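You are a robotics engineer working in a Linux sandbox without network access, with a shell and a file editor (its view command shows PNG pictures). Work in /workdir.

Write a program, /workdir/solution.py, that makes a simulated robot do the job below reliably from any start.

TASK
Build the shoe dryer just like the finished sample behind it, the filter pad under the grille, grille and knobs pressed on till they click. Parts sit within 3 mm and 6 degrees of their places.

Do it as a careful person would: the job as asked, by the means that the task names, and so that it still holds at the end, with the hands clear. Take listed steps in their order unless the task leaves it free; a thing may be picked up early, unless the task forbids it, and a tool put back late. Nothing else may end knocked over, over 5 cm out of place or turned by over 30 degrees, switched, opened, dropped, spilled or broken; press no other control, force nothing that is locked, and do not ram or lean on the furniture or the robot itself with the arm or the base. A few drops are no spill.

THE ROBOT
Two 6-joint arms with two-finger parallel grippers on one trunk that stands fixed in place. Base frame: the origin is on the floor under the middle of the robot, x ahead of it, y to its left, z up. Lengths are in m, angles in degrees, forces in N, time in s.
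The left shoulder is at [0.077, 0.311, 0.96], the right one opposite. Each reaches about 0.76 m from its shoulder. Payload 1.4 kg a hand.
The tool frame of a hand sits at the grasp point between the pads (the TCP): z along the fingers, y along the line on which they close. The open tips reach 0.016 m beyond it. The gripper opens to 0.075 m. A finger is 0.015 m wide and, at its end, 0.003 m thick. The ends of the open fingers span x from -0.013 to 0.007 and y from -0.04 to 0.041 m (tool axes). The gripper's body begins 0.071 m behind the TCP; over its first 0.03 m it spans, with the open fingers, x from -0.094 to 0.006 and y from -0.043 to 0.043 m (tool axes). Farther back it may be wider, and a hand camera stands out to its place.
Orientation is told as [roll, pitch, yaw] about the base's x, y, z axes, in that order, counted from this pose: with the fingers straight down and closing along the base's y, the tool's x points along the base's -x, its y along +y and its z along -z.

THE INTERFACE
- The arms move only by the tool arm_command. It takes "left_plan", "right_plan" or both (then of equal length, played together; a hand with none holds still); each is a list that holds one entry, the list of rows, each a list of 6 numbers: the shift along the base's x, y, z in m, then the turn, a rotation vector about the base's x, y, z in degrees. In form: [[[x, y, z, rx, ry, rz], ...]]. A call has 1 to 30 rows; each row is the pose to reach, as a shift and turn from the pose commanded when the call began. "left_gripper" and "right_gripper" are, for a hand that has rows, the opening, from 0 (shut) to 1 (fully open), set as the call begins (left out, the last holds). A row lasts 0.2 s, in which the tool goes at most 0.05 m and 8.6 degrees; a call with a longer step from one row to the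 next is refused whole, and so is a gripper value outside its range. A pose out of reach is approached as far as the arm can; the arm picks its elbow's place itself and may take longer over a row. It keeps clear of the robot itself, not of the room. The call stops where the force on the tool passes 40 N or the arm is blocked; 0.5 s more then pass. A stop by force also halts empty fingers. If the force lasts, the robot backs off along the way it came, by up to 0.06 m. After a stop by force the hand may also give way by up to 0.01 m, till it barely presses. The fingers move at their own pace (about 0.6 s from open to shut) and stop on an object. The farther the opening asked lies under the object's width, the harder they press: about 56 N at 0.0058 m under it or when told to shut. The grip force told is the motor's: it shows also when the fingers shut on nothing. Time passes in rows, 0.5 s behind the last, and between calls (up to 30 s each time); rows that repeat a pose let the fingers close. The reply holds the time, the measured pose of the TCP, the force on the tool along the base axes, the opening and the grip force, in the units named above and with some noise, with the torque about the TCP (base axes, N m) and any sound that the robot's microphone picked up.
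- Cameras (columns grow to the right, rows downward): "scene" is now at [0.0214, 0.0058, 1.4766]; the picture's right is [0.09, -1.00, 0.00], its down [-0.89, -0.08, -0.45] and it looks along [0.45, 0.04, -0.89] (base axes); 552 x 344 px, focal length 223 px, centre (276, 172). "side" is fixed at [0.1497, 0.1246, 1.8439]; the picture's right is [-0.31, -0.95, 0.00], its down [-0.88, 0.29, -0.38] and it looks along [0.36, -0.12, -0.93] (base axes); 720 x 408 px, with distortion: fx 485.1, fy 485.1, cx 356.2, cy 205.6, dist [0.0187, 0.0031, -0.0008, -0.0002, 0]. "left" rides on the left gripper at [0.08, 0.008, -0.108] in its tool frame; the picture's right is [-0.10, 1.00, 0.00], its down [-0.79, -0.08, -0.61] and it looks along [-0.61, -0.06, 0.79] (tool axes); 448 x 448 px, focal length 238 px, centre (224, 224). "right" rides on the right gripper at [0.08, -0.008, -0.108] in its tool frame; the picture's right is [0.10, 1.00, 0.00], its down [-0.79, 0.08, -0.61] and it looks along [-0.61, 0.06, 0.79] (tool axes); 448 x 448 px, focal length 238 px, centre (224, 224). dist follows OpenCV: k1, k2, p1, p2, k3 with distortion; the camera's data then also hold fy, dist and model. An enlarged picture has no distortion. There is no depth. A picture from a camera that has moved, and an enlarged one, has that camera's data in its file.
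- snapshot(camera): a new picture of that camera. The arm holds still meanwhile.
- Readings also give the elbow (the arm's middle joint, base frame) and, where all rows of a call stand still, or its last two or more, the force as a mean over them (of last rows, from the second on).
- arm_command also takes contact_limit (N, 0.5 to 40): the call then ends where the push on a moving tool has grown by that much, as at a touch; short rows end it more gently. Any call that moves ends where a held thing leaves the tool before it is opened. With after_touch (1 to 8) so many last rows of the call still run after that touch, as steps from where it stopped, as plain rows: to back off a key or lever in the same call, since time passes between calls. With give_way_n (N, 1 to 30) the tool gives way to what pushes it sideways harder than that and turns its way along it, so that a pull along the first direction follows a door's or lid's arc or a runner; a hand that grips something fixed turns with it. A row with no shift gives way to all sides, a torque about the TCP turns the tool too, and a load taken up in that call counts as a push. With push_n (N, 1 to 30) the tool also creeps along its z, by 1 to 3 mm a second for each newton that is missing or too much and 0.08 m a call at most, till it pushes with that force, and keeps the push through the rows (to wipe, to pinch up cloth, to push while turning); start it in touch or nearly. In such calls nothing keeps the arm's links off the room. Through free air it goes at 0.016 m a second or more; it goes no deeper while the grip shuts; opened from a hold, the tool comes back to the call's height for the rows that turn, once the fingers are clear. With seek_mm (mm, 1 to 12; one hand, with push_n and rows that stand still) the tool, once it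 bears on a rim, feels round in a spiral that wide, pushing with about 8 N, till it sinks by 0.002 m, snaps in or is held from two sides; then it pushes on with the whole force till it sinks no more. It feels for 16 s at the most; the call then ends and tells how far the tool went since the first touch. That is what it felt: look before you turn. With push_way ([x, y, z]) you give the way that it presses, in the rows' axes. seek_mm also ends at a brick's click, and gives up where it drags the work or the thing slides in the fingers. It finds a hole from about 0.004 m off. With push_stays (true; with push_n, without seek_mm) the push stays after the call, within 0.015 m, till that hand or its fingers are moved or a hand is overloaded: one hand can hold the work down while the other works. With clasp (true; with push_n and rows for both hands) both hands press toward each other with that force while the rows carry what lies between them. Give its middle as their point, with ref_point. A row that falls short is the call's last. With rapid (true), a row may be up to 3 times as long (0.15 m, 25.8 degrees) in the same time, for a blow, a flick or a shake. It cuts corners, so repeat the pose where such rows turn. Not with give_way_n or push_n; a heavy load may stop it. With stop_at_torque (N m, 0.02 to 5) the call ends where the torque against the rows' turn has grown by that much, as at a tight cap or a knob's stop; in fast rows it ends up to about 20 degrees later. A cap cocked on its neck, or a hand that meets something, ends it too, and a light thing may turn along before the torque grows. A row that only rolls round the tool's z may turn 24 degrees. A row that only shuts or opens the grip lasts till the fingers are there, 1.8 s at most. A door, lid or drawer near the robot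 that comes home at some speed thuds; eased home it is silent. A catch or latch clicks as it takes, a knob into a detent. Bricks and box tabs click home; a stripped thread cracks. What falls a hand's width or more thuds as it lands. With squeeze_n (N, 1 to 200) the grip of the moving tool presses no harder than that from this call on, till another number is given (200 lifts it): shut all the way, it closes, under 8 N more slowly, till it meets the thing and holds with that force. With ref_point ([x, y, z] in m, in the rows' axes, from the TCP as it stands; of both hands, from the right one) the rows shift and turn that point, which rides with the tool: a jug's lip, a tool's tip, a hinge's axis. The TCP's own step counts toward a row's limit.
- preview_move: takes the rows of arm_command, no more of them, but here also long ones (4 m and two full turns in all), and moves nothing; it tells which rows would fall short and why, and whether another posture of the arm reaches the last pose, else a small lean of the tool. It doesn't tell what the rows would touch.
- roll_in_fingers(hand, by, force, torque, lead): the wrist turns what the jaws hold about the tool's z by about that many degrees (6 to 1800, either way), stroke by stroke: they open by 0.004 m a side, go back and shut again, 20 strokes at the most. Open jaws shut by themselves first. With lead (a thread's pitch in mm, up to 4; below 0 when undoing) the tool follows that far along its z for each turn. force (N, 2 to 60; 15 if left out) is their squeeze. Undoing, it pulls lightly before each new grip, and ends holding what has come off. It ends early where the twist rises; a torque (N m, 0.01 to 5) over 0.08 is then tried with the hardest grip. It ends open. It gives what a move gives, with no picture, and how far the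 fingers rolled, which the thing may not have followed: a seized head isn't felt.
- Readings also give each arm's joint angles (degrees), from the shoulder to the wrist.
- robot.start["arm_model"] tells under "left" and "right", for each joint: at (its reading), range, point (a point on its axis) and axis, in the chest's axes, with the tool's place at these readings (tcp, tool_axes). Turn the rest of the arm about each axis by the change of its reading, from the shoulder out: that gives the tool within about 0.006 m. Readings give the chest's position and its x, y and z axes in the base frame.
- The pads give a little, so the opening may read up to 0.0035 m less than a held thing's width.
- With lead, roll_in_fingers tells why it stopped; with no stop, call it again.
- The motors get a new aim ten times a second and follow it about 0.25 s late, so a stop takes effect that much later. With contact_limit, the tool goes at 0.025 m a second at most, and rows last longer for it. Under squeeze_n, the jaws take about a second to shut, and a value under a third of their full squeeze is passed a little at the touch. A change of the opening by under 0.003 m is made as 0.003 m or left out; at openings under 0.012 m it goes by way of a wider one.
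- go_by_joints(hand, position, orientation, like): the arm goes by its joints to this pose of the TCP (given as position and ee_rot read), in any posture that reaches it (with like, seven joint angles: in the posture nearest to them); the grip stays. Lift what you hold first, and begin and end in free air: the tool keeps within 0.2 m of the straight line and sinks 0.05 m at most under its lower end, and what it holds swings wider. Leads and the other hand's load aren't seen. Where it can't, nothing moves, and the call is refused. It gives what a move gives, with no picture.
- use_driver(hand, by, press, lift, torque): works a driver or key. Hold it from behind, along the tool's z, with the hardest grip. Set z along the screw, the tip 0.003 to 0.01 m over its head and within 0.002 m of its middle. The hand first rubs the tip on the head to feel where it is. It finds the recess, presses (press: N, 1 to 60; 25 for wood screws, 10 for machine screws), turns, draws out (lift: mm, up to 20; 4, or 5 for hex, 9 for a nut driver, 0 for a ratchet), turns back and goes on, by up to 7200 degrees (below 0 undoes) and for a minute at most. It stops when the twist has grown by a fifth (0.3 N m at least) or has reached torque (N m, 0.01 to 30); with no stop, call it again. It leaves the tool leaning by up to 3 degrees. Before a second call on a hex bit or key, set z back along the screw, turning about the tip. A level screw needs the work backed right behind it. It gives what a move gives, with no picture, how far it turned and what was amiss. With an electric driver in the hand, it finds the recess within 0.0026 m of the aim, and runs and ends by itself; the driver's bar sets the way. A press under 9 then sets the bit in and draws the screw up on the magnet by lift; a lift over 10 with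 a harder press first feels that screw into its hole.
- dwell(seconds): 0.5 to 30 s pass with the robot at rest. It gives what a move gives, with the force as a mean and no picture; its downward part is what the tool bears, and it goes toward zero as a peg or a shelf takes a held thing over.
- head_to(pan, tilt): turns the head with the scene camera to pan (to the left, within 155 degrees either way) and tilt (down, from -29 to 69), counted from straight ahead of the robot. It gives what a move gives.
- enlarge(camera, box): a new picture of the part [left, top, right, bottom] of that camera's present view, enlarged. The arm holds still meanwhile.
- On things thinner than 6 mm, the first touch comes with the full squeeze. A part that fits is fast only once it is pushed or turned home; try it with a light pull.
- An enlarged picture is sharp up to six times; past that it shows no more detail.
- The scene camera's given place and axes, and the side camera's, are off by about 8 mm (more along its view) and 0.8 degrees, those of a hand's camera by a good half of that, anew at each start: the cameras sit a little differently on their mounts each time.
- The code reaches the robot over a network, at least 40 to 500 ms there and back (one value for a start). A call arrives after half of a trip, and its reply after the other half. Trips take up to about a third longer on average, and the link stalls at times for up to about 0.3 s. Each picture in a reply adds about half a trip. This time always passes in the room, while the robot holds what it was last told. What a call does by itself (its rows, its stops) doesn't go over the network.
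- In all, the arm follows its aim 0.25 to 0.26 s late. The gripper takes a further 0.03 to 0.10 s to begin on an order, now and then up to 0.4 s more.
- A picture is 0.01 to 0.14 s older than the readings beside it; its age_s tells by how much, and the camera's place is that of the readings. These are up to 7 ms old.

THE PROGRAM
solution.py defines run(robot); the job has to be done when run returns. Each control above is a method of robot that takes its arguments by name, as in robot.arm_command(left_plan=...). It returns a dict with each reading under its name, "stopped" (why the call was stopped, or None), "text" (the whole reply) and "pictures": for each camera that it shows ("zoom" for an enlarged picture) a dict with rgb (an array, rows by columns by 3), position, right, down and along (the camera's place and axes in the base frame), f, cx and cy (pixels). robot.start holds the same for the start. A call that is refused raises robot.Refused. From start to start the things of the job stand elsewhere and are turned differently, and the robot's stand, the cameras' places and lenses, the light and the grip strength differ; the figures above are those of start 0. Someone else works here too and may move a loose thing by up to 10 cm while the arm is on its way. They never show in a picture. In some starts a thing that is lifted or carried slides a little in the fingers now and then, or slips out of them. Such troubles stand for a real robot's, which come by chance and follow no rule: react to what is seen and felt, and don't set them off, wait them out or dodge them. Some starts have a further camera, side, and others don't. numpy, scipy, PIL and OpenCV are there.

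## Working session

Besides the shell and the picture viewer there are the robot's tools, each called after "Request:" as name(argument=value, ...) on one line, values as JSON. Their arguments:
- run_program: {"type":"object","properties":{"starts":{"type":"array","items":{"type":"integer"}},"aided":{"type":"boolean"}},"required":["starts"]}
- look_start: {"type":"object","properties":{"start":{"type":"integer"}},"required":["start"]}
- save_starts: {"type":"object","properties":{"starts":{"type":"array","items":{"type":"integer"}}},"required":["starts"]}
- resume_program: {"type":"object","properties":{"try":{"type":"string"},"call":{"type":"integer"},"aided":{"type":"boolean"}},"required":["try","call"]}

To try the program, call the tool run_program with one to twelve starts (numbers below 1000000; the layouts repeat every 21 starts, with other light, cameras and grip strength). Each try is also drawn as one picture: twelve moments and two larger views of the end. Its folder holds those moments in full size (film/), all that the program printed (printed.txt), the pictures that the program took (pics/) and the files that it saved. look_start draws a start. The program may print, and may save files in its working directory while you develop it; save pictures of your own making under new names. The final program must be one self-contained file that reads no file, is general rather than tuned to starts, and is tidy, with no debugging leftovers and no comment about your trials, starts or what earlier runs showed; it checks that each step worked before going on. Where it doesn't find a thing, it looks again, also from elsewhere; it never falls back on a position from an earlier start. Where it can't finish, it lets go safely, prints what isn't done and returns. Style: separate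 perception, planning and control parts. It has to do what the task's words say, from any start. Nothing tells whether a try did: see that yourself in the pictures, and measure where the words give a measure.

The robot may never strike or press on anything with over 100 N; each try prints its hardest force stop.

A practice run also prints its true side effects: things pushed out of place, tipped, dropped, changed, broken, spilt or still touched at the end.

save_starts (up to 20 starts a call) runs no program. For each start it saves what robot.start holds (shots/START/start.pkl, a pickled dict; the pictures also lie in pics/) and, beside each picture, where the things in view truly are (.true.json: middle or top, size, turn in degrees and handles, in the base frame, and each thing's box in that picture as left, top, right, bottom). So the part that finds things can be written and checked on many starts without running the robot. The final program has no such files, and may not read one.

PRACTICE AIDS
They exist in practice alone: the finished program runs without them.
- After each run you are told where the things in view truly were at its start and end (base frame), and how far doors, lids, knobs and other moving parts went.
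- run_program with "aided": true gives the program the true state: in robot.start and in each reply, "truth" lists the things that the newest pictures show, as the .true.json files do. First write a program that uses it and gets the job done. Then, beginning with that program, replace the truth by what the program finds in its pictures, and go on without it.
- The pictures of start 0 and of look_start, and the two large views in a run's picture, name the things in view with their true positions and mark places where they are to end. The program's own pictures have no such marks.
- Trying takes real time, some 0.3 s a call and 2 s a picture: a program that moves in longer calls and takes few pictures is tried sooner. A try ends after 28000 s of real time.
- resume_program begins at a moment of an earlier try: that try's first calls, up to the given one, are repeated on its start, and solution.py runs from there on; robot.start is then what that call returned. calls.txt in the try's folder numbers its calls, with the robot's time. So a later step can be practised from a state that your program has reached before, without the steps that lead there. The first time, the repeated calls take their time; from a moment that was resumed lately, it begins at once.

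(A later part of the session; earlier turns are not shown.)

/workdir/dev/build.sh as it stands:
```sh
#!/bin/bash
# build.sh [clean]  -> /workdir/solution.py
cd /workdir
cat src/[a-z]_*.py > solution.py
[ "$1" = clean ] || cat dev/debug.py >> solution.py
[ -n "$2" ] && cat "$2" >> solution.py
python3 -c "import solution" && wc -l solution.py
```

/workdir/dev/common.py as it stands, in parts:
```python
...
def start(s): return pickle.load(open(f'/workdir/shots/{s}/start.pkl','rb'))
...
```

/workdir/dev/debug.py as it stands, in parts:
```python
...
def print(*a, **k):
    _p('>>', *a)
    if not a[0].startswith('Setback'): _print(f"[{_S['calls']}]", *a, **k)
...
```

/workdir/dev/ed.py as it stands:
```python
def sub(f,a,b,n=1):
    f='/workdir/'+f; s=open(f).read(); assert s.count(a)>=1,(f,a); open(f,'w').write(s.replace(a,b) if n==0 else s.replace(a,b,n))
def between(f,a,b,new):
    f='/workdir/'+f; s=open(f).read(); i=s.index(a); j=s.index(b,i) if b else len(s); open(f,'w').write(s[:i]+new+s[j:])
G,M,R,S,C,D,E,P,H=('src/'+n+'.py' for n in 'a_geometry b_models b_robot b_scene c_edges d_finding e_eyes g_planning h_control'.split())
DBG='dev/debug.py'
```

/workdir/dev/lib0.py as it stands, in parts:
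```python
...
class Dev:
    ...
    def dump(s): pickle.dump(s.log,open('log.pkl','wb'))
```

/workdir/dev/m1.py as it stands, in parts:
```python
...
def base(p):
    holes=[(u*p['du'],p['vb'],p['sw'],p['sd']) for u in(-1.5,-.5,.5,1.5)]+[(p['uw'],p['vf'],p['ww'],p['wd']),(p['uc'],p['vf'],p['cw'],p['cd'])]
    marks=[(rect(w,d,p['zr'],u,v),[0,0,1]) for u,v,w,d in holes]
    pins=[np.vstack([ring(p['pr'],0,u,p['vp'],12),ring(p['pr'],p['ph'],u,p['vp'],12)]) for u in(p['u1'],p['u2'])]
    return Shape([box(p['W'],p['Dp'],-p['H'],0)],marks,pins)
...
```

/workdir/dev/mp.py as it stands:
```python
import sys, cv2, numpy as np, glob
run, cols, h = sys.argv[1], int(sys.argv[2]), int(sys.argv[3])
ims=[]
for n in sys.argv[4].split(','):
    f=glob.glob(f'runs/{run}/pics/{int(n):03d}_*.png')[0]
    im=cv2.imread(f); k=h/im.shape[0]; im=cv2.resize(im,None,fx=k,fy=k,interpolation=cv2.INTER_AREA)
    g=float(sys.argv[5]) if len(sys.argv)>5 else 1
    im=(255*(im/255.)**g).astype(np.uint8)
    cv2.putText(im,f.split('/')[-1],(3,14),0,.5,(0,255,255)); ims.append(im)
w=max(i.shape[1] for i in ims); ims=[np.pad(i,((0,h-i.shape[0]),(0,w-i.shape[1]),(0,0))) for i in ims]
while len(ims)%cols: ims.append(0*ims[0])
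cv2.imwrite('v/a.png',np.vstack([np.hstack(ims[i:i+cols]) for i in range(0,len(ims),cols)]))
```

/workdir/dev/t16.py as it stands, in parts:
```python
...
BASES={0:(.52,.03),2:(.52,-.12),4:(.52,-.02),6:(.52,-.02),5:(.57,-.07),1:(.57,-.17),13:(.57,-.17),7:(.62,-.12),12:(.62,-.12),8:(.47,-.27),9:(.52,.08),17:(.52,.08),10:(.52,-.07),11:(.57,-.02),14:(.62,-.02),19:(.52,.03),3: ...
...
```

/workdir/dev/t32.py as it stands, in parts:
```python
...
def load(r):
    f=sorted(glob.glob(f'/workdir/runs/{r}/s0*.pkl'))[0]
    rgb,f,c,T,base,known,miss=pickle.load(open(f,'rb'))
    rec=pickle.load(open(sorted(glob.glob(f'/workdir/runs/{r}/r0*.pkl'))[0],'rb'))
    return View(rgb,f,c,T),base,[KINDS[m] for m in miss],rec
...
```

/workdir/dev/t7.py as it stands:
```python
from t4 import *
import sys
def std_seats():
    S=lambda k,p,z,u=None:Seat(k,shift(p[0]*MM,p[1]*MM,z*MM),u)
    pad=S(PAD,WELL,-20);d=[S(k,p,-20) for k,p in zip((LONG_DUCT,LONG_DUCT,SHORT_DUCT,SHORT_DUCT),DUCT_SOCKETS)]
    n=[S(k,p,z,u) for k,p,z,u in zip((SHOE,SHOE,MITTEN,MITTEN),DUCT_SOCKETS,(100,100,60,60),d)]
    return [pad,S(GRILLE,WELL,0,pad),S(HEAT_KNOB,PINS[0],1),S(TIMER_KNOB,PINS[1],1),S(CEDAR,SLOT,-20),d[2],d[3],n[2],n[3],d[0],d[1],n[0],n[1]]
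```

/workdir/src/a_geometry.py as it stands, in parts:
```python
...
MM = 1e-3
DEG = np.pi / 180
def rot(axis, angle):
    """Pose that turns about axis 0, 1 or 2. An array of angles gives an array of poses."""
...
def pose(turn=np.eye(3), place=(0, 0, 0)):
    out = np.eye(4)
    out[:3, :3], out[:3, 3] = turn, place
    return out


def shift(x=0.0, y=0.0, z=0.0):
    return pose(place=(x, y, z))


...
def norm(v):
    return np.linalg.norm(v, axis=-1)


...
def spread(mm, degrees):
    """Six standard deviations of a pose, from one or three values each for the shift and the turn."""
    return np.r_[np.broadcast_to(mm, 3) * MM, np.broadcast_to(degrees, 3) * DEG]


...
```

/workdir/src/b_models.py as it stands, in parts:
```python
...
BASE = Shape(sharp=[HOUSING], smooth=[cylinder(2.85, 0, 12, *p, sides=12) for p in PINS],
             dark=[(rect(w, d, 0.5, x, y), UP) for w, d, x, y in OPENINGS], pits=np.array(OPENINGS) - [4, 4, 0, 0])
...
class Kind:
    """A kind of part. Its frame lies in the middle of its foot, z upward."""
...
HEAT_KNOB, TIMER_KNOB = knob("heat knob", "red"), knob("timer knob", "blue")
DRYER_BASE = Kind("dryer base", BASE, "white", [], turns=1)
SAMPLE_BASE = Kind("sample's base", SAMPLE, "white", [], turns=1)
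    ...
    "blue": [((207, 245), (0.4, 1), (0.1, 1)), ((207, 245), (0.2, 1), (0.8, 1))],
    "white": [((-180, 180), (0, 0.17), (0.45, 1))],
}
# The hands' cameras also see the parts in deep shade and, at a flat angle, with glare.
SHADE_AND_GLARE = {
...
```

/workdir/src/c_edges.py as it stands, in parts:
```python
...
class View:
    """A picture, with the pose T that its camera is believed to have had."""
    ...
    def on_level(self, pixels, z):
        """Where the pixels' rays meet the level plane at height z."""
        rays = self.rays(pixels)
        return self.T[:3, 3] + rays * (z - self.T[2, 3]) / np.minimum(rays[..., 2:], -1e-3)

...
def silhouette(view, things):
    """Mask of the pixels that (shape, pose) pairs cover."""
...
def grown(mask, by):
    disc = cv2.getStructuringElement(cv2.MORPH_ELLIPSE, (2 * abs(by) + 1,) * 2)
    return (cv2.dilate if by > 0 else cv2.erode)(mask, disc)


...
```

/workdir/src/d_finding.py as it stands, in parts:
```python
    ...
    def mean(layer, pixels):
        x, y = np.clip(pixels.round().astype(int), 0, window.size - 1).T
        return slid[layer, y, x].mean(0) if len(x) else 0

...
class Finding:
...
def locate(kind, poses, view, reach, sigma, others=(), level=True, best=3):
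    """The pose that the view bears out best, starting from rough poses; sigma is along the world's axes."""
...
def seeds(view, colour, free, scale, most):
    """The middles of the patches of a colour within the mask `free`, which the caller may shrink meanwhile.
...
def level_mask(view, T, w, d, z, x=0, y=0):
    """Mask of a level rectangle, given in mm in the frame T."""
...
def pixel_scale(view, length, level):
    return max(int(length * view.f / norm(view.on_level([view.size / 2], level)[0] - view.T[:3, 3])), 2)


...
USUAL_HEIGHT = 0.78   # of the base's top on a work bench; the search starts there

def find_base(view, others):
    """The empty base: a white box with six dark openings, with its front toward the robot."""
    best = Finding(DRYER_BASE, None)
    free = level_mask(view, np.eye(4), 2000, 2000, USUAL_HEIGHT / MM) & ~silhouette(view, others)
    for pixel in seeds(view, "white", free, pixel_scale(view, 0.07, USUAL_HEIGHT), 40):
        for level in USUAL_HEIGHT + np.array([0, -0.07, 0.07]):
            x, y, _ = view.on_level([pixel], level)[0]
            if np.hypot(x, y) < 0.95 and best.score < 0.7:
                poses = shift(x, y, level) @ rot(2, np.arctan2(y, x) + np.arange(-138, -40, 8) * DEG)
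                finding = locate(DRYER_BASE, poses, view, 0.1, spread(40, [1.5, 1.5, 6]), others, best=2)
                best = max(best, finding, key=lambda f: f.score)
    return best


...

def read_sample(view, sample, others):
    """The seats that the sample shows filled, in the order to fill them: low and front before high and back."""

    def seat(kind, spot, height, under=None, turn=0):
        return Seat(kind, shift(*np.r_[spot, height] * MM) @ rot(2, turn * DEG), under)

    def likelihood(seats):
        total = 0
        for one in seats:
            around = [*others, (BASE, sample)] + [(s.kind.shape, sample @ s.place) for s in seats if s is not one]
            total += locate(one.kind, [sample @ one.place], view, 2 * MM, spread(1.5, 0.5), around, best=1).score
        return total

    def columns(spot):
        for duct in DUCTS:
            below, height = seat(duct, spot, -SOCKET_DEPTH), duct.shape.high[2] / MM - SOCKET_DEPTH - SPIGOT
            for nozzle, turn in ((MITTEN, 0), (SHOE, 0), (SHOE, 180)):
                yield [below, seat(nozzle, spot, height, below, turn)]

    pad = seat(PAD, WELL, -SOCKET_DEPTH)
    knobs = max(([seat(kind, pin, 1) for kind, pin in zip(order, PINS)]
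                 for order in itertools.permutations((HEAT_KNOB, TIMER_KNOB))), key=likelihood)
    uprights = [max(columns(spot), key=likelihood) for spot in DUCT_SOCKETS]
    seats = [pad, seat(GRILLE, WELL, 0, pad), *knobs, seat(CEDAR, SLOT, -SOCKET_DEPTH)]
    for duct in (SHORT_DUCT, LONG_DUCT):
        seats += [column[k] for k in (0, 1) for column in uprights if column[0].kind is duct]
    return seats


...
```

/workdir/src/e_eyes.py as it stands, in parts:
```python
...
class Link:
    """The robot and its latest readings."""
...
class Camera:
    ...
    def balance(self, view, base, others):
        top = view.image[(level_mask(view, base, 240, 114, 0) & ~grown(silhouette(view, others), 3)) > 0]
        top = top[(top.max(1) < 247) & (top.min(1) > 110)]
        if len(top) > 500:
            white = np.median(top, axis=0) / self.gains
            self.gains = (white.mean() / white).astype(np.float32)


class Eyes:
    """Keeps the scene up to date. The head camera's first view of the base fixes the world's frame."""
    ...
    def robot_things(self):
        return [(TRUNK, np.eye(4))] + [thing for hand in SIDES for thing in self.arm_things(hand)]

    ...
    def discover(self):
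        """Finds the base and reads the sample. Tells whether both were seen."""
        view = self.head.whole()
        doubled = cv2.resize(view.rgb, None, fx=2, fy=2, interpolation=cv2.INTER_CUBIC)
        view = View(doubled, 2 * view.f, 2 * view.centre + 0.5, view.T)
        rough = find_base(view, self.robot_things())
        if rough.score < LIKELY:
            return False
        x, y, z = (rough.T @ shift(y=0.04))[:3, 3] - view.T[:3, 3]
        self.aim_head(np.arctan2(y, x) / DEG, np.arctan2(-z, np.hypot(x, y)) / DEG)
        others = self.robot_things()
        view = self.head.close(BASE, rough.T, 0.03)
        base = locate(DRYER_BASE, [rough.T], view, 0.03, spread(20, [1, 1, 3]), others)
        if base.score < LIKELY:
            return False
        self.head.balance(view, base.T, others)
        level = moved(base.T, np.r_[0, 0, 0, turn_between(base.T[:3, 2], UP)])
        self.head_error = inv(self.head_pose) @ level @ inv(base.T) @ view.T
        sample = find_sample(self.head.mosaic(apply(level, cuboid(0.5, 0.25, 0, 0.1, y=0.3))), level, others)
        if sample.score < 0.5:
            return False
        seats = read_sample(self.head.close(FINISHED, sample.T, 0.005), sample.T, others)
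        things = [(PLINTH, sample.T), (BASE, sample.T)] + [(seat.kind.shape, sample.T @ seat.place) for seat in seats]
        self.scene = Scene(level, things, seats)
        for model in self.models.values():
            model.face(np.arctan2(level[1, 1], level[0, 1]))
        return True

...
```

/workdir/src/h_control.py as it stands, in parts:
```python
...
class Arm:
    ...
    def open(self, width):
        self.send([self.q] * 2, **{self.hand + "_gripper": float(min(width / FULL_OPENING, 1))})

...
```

```bash
cd /workdir/dev && cat > e1.py <<'EOF'
from ed import *
sub(M,'''    "white": [((-180, 180), (0, 0.17), (0.45, 1))],
}''','''    "white": [((-180, 180), (0, 0.17), (0.45, 1))],
    "whitish": [((-180, 180), (0, 0.17), (0.45, 1)), ((175, 250), (0, 0.35), (0.45, 1))],   # not yet balanced
}''')
sub(M,'Kind("dryer base", BASE, "white"','Kind("dryer base", BASE, "whitish"')
between(D,'def find_base(','def read_sample','''def locate_base(kind, poses, view, reach, sigma, others, best):
    """A base may lie in shade or in tinted light, so its edges count for more than its colour."""
    finding = locate(kind, poses, view, reach, sigma, others, best=best)
    finding.score = (finding.score + finding.fit.quality) / 2 if finding.fit else 0
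    return finding


def find_base(view, others):
    """The empty base: a white box with six dark openings, with its front toward the robot."""
    best = Finding(DRYER_BASE, None)
    free = level_mask(view, np.eye(4), 2000, 2000, USUAL_HEIGHT / MM) & ~silhouette(view, others)
    for pixel in seeds(view, DRYER_BASE.colour, free, pixel_scale(view, 0.07, USUAL_HEIGHT), 40):
        for level in USUAL_HEIGHT + np.array([0, -0.07, 0.07]):
            x, y, _ = view.on_level([pixel], level)[0]
            if np.hypot(x, y) < 0.95 and best.score < 0.75:
                poses = shift(x, y, level) @ rot(2, np.arctan2(y, x) + np.arange(-138, -40, 8) * DEG)
                finding = locate_base(DRYER_BASE, poses, view, 0.1, spread(40, [1.5, 1.5, 6]), others, 2)
                best = max(best, finding, key=lambda f: f.score)
    return best


def find_sample(view, base, others):
    """The sample's base, on a plinth behind the empty one."""
    best = Finding(SAMPLE_BASE, None)
    free = level_mask(view, base, 900, 450, 50, y=350) & ~silhouette(view, [*others, (BASE, base)])
    for pixel in seeds(view, SAMPLE_BASE.colour, free, pixel_scale(view, 0.04, base[2, 3]), 12):
        for level in base[2, 3] + np.arange(0.02, 0.11, 0.02) if best.score < 0.75 else ():
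            poses = pose(base[:3, :3], view.on_level([pixel], level)[0]) @ rot(2, np.array([0, -5, 5]) * DEG)
            finding = locate_base(SAMPLE_BASE, poses, view, 0.12, spread(20, [0.3, 0.3, 4]), others, 1)
            best = max(best, finding, key=lambda f: f.score)
    return best


''')
sub(E,'base = locate(DRYER_BASE, [rough.T], view, 0.03, spread(20, [1, 1, 3]), others)','base = locate_base(DRYER_BASE, [rough.T], view, 0.03, spread(20, [1, 1, 3]), others, 3)')
sub(E,'''        top = top[(top.max(1) < 247) & (top.min(1) > 110)]
        if len(top) > 500:
            white = np.median(top, axis=0) / self.gains
''','''        lit = top[top.min(1) > 110]
        unclipped = lit[lit.max(1) < 247]
        if len(lit) > 500:
            white = np.median(unclipped if len(unclipped) > 500 else lit, axis=0) / self.gains
''')
EOF
python3 e1.py && cd .. && dev/build.sh clean && awk 'length>120' src/*.py; cd dev; cat > t87.py <<'EOF'
from t16 import *
import sys
OUT={}
for s in range(int(sys.argv[1]),int(sys.argv[2])):
    st=pickle.load(open(f'/workdir/shots/{s}/start.pkl','rb'))
    class R: start=st
    e=Eyes(Link(R)); view=e.head.view(st['pictures']['scene']); raw=view
    doubled = cv2.resize(view.rgb, None, fx=2, fy=2, interpolation=cv2.INTER_CUBIC)
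    view = View(doubled, 2 * view.f, 2 * view.centre + 0.5, view.T)
    t=time.time(); r=find_base(view,e.robot_things())
    if r.T is None: print(s,'NONE'); continue
    top=raw.rgb[(level_mask(raw,r.T,240,114,0)&~grown(silhouette(raw,e.robot_things()),2))>0].astype(float); top=top[top.mean(1)>=np.percentile(top.mean(1),50)]; w=np.median(top,0)
    st3=[]
    for c in ('scene','left','right'):
        im=st['pictures'][c]['rgb'].astype(np.float32); g=im.mean(2); L=abs(cv2.Laplacian(g,-1))
        st3.append((np.median(g),np.percentile(L,20),np.percentile(L,99),np.log(im[...,2].mean()/im[...,0].mean())))
    print(s,s%21,f'{r.score:.2f} {r.fit.quality:.2f}',r.T[:3,3].round(2),w,f'{np.log(w[2]/w[0]):.2f}',f'{time.time()-t:.0f}s',flush=True)
    OUT[s]=(r.score,r.T,w,np.array(st3))
pickle.dump(OUT,open(f'/tmp/o{sys.argv[1]}.pkl','wb'))
EOF
(OMP_NUM_THREADS=1 python3 t87.py 300 350 > /tmp/a.txt 2>&1 & OMP_NUM_THREADS=1 python3 t87.py 350 400 > /tmp/b.txt 2>&1; wait); cat /tmp/a.txt /tmp/b.txt | sort -k3 -n | head -24
```

```text
2659 solution.py
387 9 0.70 0.73 [0.81 0.09 0.85] [154. 168. 172.] 0.11 1s
336 0 0.74 0.76 [0.5  0.02 0.8 ] [212. 223. 229.] 0.08 2s
332 17 0.75 0.79 [0.51 0.07 0.81] [201. 209. 209.] 0.04 0s
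359 2 0.77 0.80 [ 0.52 -0.13  0.8 ] [186. 201. 208.] 0.11 1s
370 13 0.77 0.81 [ 0.57 -0.15  0.79] [201. 212. 215.] 0.07 0s
388 10 0.77 0.81 [ 0.51 -0.07  0.8 ] [218. 229. 228.] 0.04 0s
302 8 0.78 0.82 [ 0.45 -0.27  0.79] [213. 241. 249.] 0.16 0s
316 1 0.78 0.82 [ 0.57 -0.17  0.78] [209. 223. 233.] 0.11 2s
333 18 0.78 0.86 [ 0.52 -0.13  0.79] [164. 164. 156.] -0.05 0s
356 20 0.78 0.81 [0.52 0.18 0.8 ] [209. 220. 218.] 0.04 0s
322 7 0.79 0.86 [ 0.61 -0.11  0.78] [173. 175. 174.] 0.01 0s
323 8 0.79 0.83 [ 0.48 -0.27  0.78] [207. 225. 232.] 0.11 0s
389 11 0.79 0.85 [ 0.56 -0.02  0.78] [184. 192. 190.] 0.03 0s
309 15 0.80 0.87 [ 0.51 -0.03  0.79] [165. 169. 170.] 0.03 0s
343 7 0.80 0.87 [ 0.62 -0.11  0.79] [174. 183. 181.] 0.04 0s
349 13 0.80 0.85 [ 0.58 -0.14  0.8 ] [191.  196.  193.5] 0.01 0s
350 14 0.80 0.83 [ 0.63 -0.01  0.78] [228. 241. 245.] 0.07 1s
365 8 0.80 0.84 [ 0.49 -0.27  0.78] [202. 207. 206.] 0.02 0s
384 6 0.80 0.83 [ 0.52 -0.01  0.78] [219. 227. 231.] 0.05 0s
385 7 0.80 0.87 [ 0.61 -0.11  0.78] [184. 191. 193.] 0.05 1s
391 13 0.80 0.86 [ 0.57 -0.17  0.78] [183. 199. 202.] 0.10 0s
314 20 0.81 0.83 [0.51 0.18 0.79] [208. 231. 250.] 0.18 0s
315 0 0.81 0.87 [0.52 0.03 0.79] [201. 211. 218.] 0.08 0s
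318 3 0.81 0.87 [0.42 0.46 0.79] [209.  219.  215.5] 0.03 0s
```

```bash
cd /workdir && python3 - <<'EOF'
import pickle,numpy as np,cv2
O={**pickle.load(open('/tmp/o300.pkl','rb')),**pickle.load(open('/tmp/o350.pkl','rb'))}
S=np.array(list(O));W=np.array([O[s][2] for s in S]);T=np.array([O[s][3] for s in S])
def ext(n,x,k=4):
    i=np.argsort(x); print(n,'low',[(S[j].item(),round(float(x[j]),2)) for j in i[:k]],'high',[(S[j].item(),round(float(x[j]),2)) for j in i[-k:]])
ext('cast',np.log(W[:,2]/W[:,0]));ext('bright',W.mean(1));ext('green',np.log(W[:,1]/np.sqrt(W[:,0]*W[:,2])))
for c,n in enumerate(('scene','left','right')):
    for k,m in enumerate(('median','noise','sharp','b/r')): ext(n+' '+m,T[:,c,k],3)
ims=[cv2.imread(f'shots/{s}/pics/000_scene.png') for s in (387,336)]
cv2.imwrite('v/a.png',np.hstack(ims))
EOF
```

```text
cast low [(307, -0.11), (333, -0.05), (362, -0.03), (326, -0.03)] high [(302, 0.16), (363, 0.16), (314, 0.18), (338, 0.19)]
bright low [(333, 161.33), (387, 164.67), (309, 168.0), (351, 171.67)] high [(325, 252.0), (378, 254.0), (393, 254.67), (374, 255.0)]
green low [(307, -0.02), (374, 0.0), (341, 0.0), (393, 0.0)] high [(338, 0.04), (342, 0.04), (302, 0.05), (362, 0.06)]
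scene median low [(385, 47.67), (333, 58.67), (346, 62.67)] high [(378, 143.33), (374, 152.33), (377, 153.33)]
scene noise low [(308, 1.0), (394, 1.0), (362, 1.0)] high [(329, 3.0), (353, 3.0), (306, 3.0)]
scene sharp low [(340, 86.33), (359, 89.67), (363, 90.67)] high [(390, 282.67), (324, 287.0), (391, 305.33)]
scene b/r low [(333, -0.34), (307, -0.34), (322, -0.3)] high [(328, 0.02), (363, 0.03), (338, 0.06)]
left median low [(354, 53.67), (387, 53.67), (343, 55.0)] high [(341, 127.0), (310, 130.67), (373, 136.67)]
left noise low [(318, 0.67), (322, 0.67), (327, 0.67)] high [(330, 2.33), (373, 2.33), (308, 2.67)]
left sharp low [(346, 30.33), (366, 44.0), (349, 44.33)] high [(364, 230.99), (321, 238.0), (308, 285.67)]
left b/r low [(307, -0.45), (341, -0.42), (346, -0.42)] high [(331, -0.05), (305, 0.02), (372, 0.04)]
right median low [(319, 61.0), (343, 61.0), (387, 62.0)] high [(397, 136.0), (377, 139.0), (328, 145.0)]
right noise low [(383, 0.67), (396, 0.67), (370, 0.67)] high [(364, 2.33), (313, 2.67), (395, 2.67)]
right sharp low [(359, 30.33), (350, 36.33), (345, 36.33)] high [(301, 245.33), (395, 253.0), (357, 253.33)]
right b/r low [(307, -0.55), (319, -0.52), (335, -0.48)] high [(386, -0.16), (317, -0.11), (336, -0.05)]
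```

View /workdir/v/a.png

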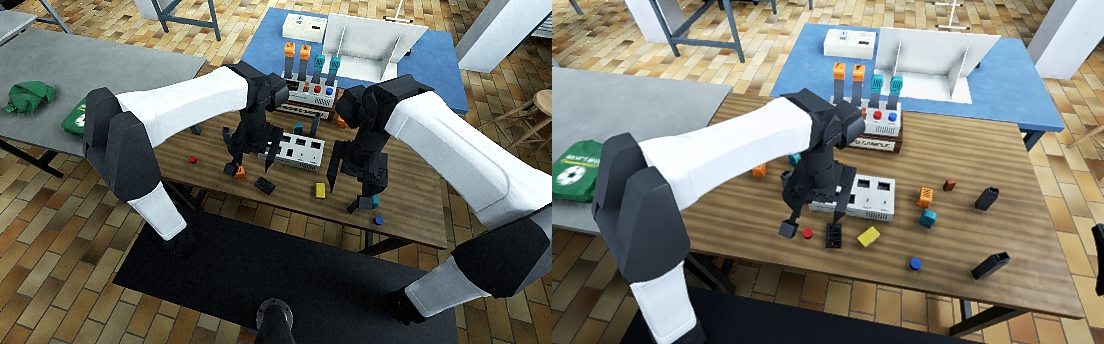

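```bash
cd /workdir/dev && cat > t88.py <<'EOF'
from t16 import *
import sys
O={**pickle.load(open('/tmp/o300.pkl','rb')),**pickle.load(open('/tmp/o350.pkl','rb'))}
out=[]
for s in range(300,400):
    if s==387: continue
    st=pickle.load(open(f'/workdir/shots/{s}/start.pkl','rb'))
    class R: start=st
    e=Eyes(Link(R)); view=e.head.view(st['pictures']['scene'])
    doubled = cv2.resize(view.rgb, None, fx=2, fy=2, interpolation=cv2.INTER_CUBIC)
    view = View(doubled, 2 * view.f, 2 * view.centre + 0.5, view.T)
    S=O[s][1]@shift(0,.29,.0695)
    f=locate_base(DRYER_BASE,S@rot(2,np.arange(-16,17,8)*DEG),view,.1,spread(40,[1.5,1.5,6]),e.robot_things(),2)
    out.append((f.score,O[s][0],s))
out=np.array(out);print(np.percentile(out[:,0],[0,50,90,97,100]),np.percentile(out[:,1],[0,3,10,50,100]),np.sort(out[:,1]-out[:,0])[:5])
EOF
OMP_NUM_THREADS=1 python3 t88.py
```

```text
[0.48 0.72 0.76 0.77 0.78] [0.74 0.77 0.79 0.84 0.96] [-0.01  0.    0.02  0.03  0.04]
```

```bash
cd /workdir/dev && cat > e1.py <<'EOF'
from ed import *
between(D,'def find_base(','def find_sample','''def find_base(view, others):
    """The empty base: a white box with six dark openings. The sample looks much like it, but stands farther off."""
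    found = [Finding(DRYER_BASE, shift(x=1))]
    free = level_mask(view, np.eye(4), 2000, 2000, USUAL_HEIGHT / MM) & ~silhouette(view, others)
    for pixel in seeds(view, DRYER_BASE.colour, free, pixel_scale(view, 0.07, USUAL_HEIGHT), 40):
        for level in USUAL_HEIGHT + np.array([0, -0.07, 0.07]):
            x, y, _ = view.on_level([pixel], level)[0]
            if np.hypot(x, y) < 0.95:
                poses = shift(x, y, level) @ rot(2, np.arctan2(y, x) + np.arange(-138, -40, 8) * DEG)
                found.append(locate_base(DRYER_BASE, poses, view, 0.1, spread(40, [1.5, 1.5, 6]), others, 2))
    return max(found, key=lambda finding: finding.score - 0.2 * norm(finding.T[:2, 3]))


''')
EOF
python3 e1.py && cd .. && dev/build.sh clean && awk 'length>120' src/*.py; cd dev; cat > t88.py <<'EOF'
from t16 import *
import sys, solution
O={**pickle.load(open('/tmp/o300.pkl','rb')),**pickle.load(open('/tmp/o350.pkl','rb'))}
g=find_base.__globals__; old=g['locate_base']; L=[]
def lb(*a): L.append(old(*a)); return L[-1]
g['locate_base']=lb
for s in range(int(sys.argv[1]),int(sys.argv[2])):
    st=pickle.load(open(f'/workdir/shots/{s}/start.pkl','rb'))
    class R: start=st
    e=Eyes(Link(R)); view=e.head.view(st['pictures']['scene'])
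    doubled = cv2.resize(view.rgb, None, fx=2, fy=2, interpolation=cv2.INTER_CUBIC)
    view = View(doubled, 2 * view.f, 2 * view.centre + 0.5, view.T)
    L.clear(); t=time.time(); f=find_base(view,e.robot_things())
    B={**BASES,15:(.52,-.02),16:(.52,-.12),18:(.52,-.12),20:(.52,.18)}[s%21]
    m=lambda f:f.score-.2*norm(f.T[:2,3]); ok=[x for x in L if norm(x.T[:2,3]-B)<.04]; bad=[x for x in L if norm(x.T[:2,3]-B)>=.04]
    b=max(bad,key=m,default=Finding(0,shift(1)))
    print(f'{max(map(m,ok),default=-1)-m(b):.2f}',s,f'{f.score:.2f}',(f.T[:3,3]-[*B,.79]).round(3),'rival',f'{b.score:.2f}',(b.T[:3,3]-[*B,.79]).round(2),len(L),f'{time.time()-t:.0f}s',flush=True)
EOF
(OMP_NUM_THREADS=1 timeout 560 python3 t88.py 300 350 > /tmp/a.txt 2>&1 & OMP_NUM_THREADS=1 timeout 560 python3 t88.py 350 400 > /tmp/b.txt 2>&1; wait); cat /tmp/a.txt /tmp/b.txt | wc -l; cat /tmp/a.txt /tmp/b.txt | sort -n | head -14
```

```text
2658 solution.py
100
-1.56 387 0.66 [ 0.   -0.05 -0.01] rival 0.66 [ 0.   -0.05 -0.01] 6 1s
0.06 336 0.74 [-0.02 -0.01  0.01] rival 0.73 [ 0.27 -0.01  0.07] 12 2s
0.07 388 0.77 [-0.01 -0.    0.02] rival 0.77 [ 0.3  -0.01  0.07] 5 1s
0.09 359 0.78 [-0.01 -0.01  0.01] rival 0.74 [ 0.28 -0.02  0.08] 31 4s
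0.09 365 0.80 [ 0.02  0.   -0.01] rival 0.76 [ 0.31 -0.    0.06] 12 2s
0.09 370 0.78 [ 0.    0.02 -0.01] rival 0.75 [0.3  0.02 0.06] 8 1s
0.11 314 0.82 [-0.01  0.    0.01] rival 0.76 [0.27 0.   0.08] 59 8s
0.11 331 0.83 [ 0.  0. -0.] rival 0.78 [0.29 0.   0.07] 34 5s
0.11 335 0.82 [-0.01 -0.    0.02] rival 0.77 [ 0.29 -0.    0.09] 10 1s
0.11 345 0.82 [ 0.01 -0.01  0.  ] rival 0.77 [ 0.3  -0.01  0.07] 7 1s
0.12 352 0.82 [-0.02 -0.    0.01] rival 0.75 [ 0.27 -0.    0.07] 31 4s
0.12 381 0.82 [-0.  0. -0.] rival 0.76 [0.2  0.21 0.07] 29 4s
0.12 384 0.81 [ 0.01  0.01 -0.02] rival 0.75 [0.3  0.01 0.05] 9 1s
0.12 385 0.80 [-0.01  0.01 -0.01] rival 0.75 [0.29 0.   0.06] 17 2s
```

```bash
cd /workdir && cat /tmp/a.txt /tmp/b.txt | grep -v "\[ \?0\.[23][0-9]\? .* 0.0[4-9]\]" | sed 's/.*rival//' | sort -n | tail -8; cat runs/047_start204/calls.txt | sed -n 45,175p | awk '{printf "%s:%s ", $1, substr($4,1,3)}'; ls runs/047_start204/pics | grep png | sed -n 25,110p | sed 's/.png//' | tr '\n' ' '
```

```text
 0.52 [ 0.   -0.06 -0.01] 10 1s
 0.55 [ 0.37 -0.01 -0.07] 8 1s
 0.66 [ 0.   -0.05 -0.01] 6 1s
 0.67 [ 0.09 -0.02 -0.12] 3 0s
 0.68 [-0.2   0.75 -0.08] 16 2s
 0.73 [0.19 0.19 0.07] 21 3s
 0.74 [0.2 0.2 0.1] 24 4s
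 0.79 [ 0.48 -0.02 -0.09] 6 1s
45:sna 46:arm 47:arm 48:arm 49:enl 50:arm 51:arm 52:arm 53:enl 54:arm 55:arm 56:enl 57:arm 58:sna 59:enl 60:enl 61:arm 62:arm 63:sna 64:enl 65:enl 66:arm 67:sna 68:enl 69:enl 70:arm 71:arm 72:sna 73:enl 74:enl 75:arm 76:arm 77:arm 78:enl 79:enl 80:enl 81:enl 82:enl 83:enl 84:enl 85:arm 86:arm 87:enl 88:arm 89:arm 90:enl 91:arm 92:arm 93:enl 94:arm 95:sna 96:enl 97:enl 98:arm 99:arm 100:arm 101:arm 102:arm 103:sna 104:enl 105:enl 106:arm 107:sna 108:enl 109:enl 110:arm 111:arm 112:arm 113:sna 114:enl 115:enl 116:arm 117:arm 118:arm 119:arm 120:arm 121:arm 122:arm 123:arm 124:arm 125:arm 126:arm 127:arm 128:arm 129:arm 130:sna 131:enl 132:enl 133:arm 134:arm 135:arm 136:arm 137:arm 138:arm 139:sna 140:enl 141:enl 142:arm 143:arm 144:arm 145:sna 146:enl 147:enl 148:arm 149:arm 150:arm 151:arm 152:arm 153:arm 154:arm 155:arm 156:arm 157:arm 158:arm 159:sna 160:enl 161:enl 162:arm 163:enl 164:enl 165:enl 166:enl 167:enl 168:enl 169:arm 170:arm 171:enl 172:arm 173:arm 174:enl 175:arm 046_right 049_right 052_right 054_right 057_right 063_zoom 068_zoom 071_zoom 074_left 075_zoom 076_zoom 079_left 080_zoom 081_zoom 084_left 085_zoom 086_zoom 089_left 090_zoom 091_zoom 096_zoom 097_zoom 098_zoom 099_zoom 100_zoom 101_zoom 102_zoom 106_zoom 110_zoom 113_zoom 116_left 117_zoom 118_zoom 125_left 126_zoom 127_zoom 129_left 130_zoom 131_zoom 136_left 137_zoom 138_zoom 155_left 156_zoom 157_zoom 165_left 166_zoom 167_zoom 172_left 173_zoom 174_zoom 187_left 188_zoom 189_zoom 191_zoom 192_zoom 193_zoom 194_zoom 195_zoom 196_zoom 200_zoom 203_zoom 206_zoom 209_left 210_zoom 211_zoom 215_left 216_zoom 217_zoom 231_left 232_zoom 233_zoom 236_zoom 237_zoom 238_zoom 239_zoom 240_zoom 241_zoom 244_zoom 247_zoom 251_zoom 253_right 254_zoom 255_zoom 261_right 262_zoom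 
```

```bash
cd /workdir && sed -i 's/finding.score - 0.2 \* norm(finding.T\[:2, 3\])/finding.score - 0.3 * norm(finding.T[:2, 3])/' src/d_finding.py && dev/build.sh dbg && python3 dev/mp.py 047_start204 4 300 85,86,90,91,102,106,110,113,117,118,126,127,137,138,156,157
```

```text
2823 solution.py
```

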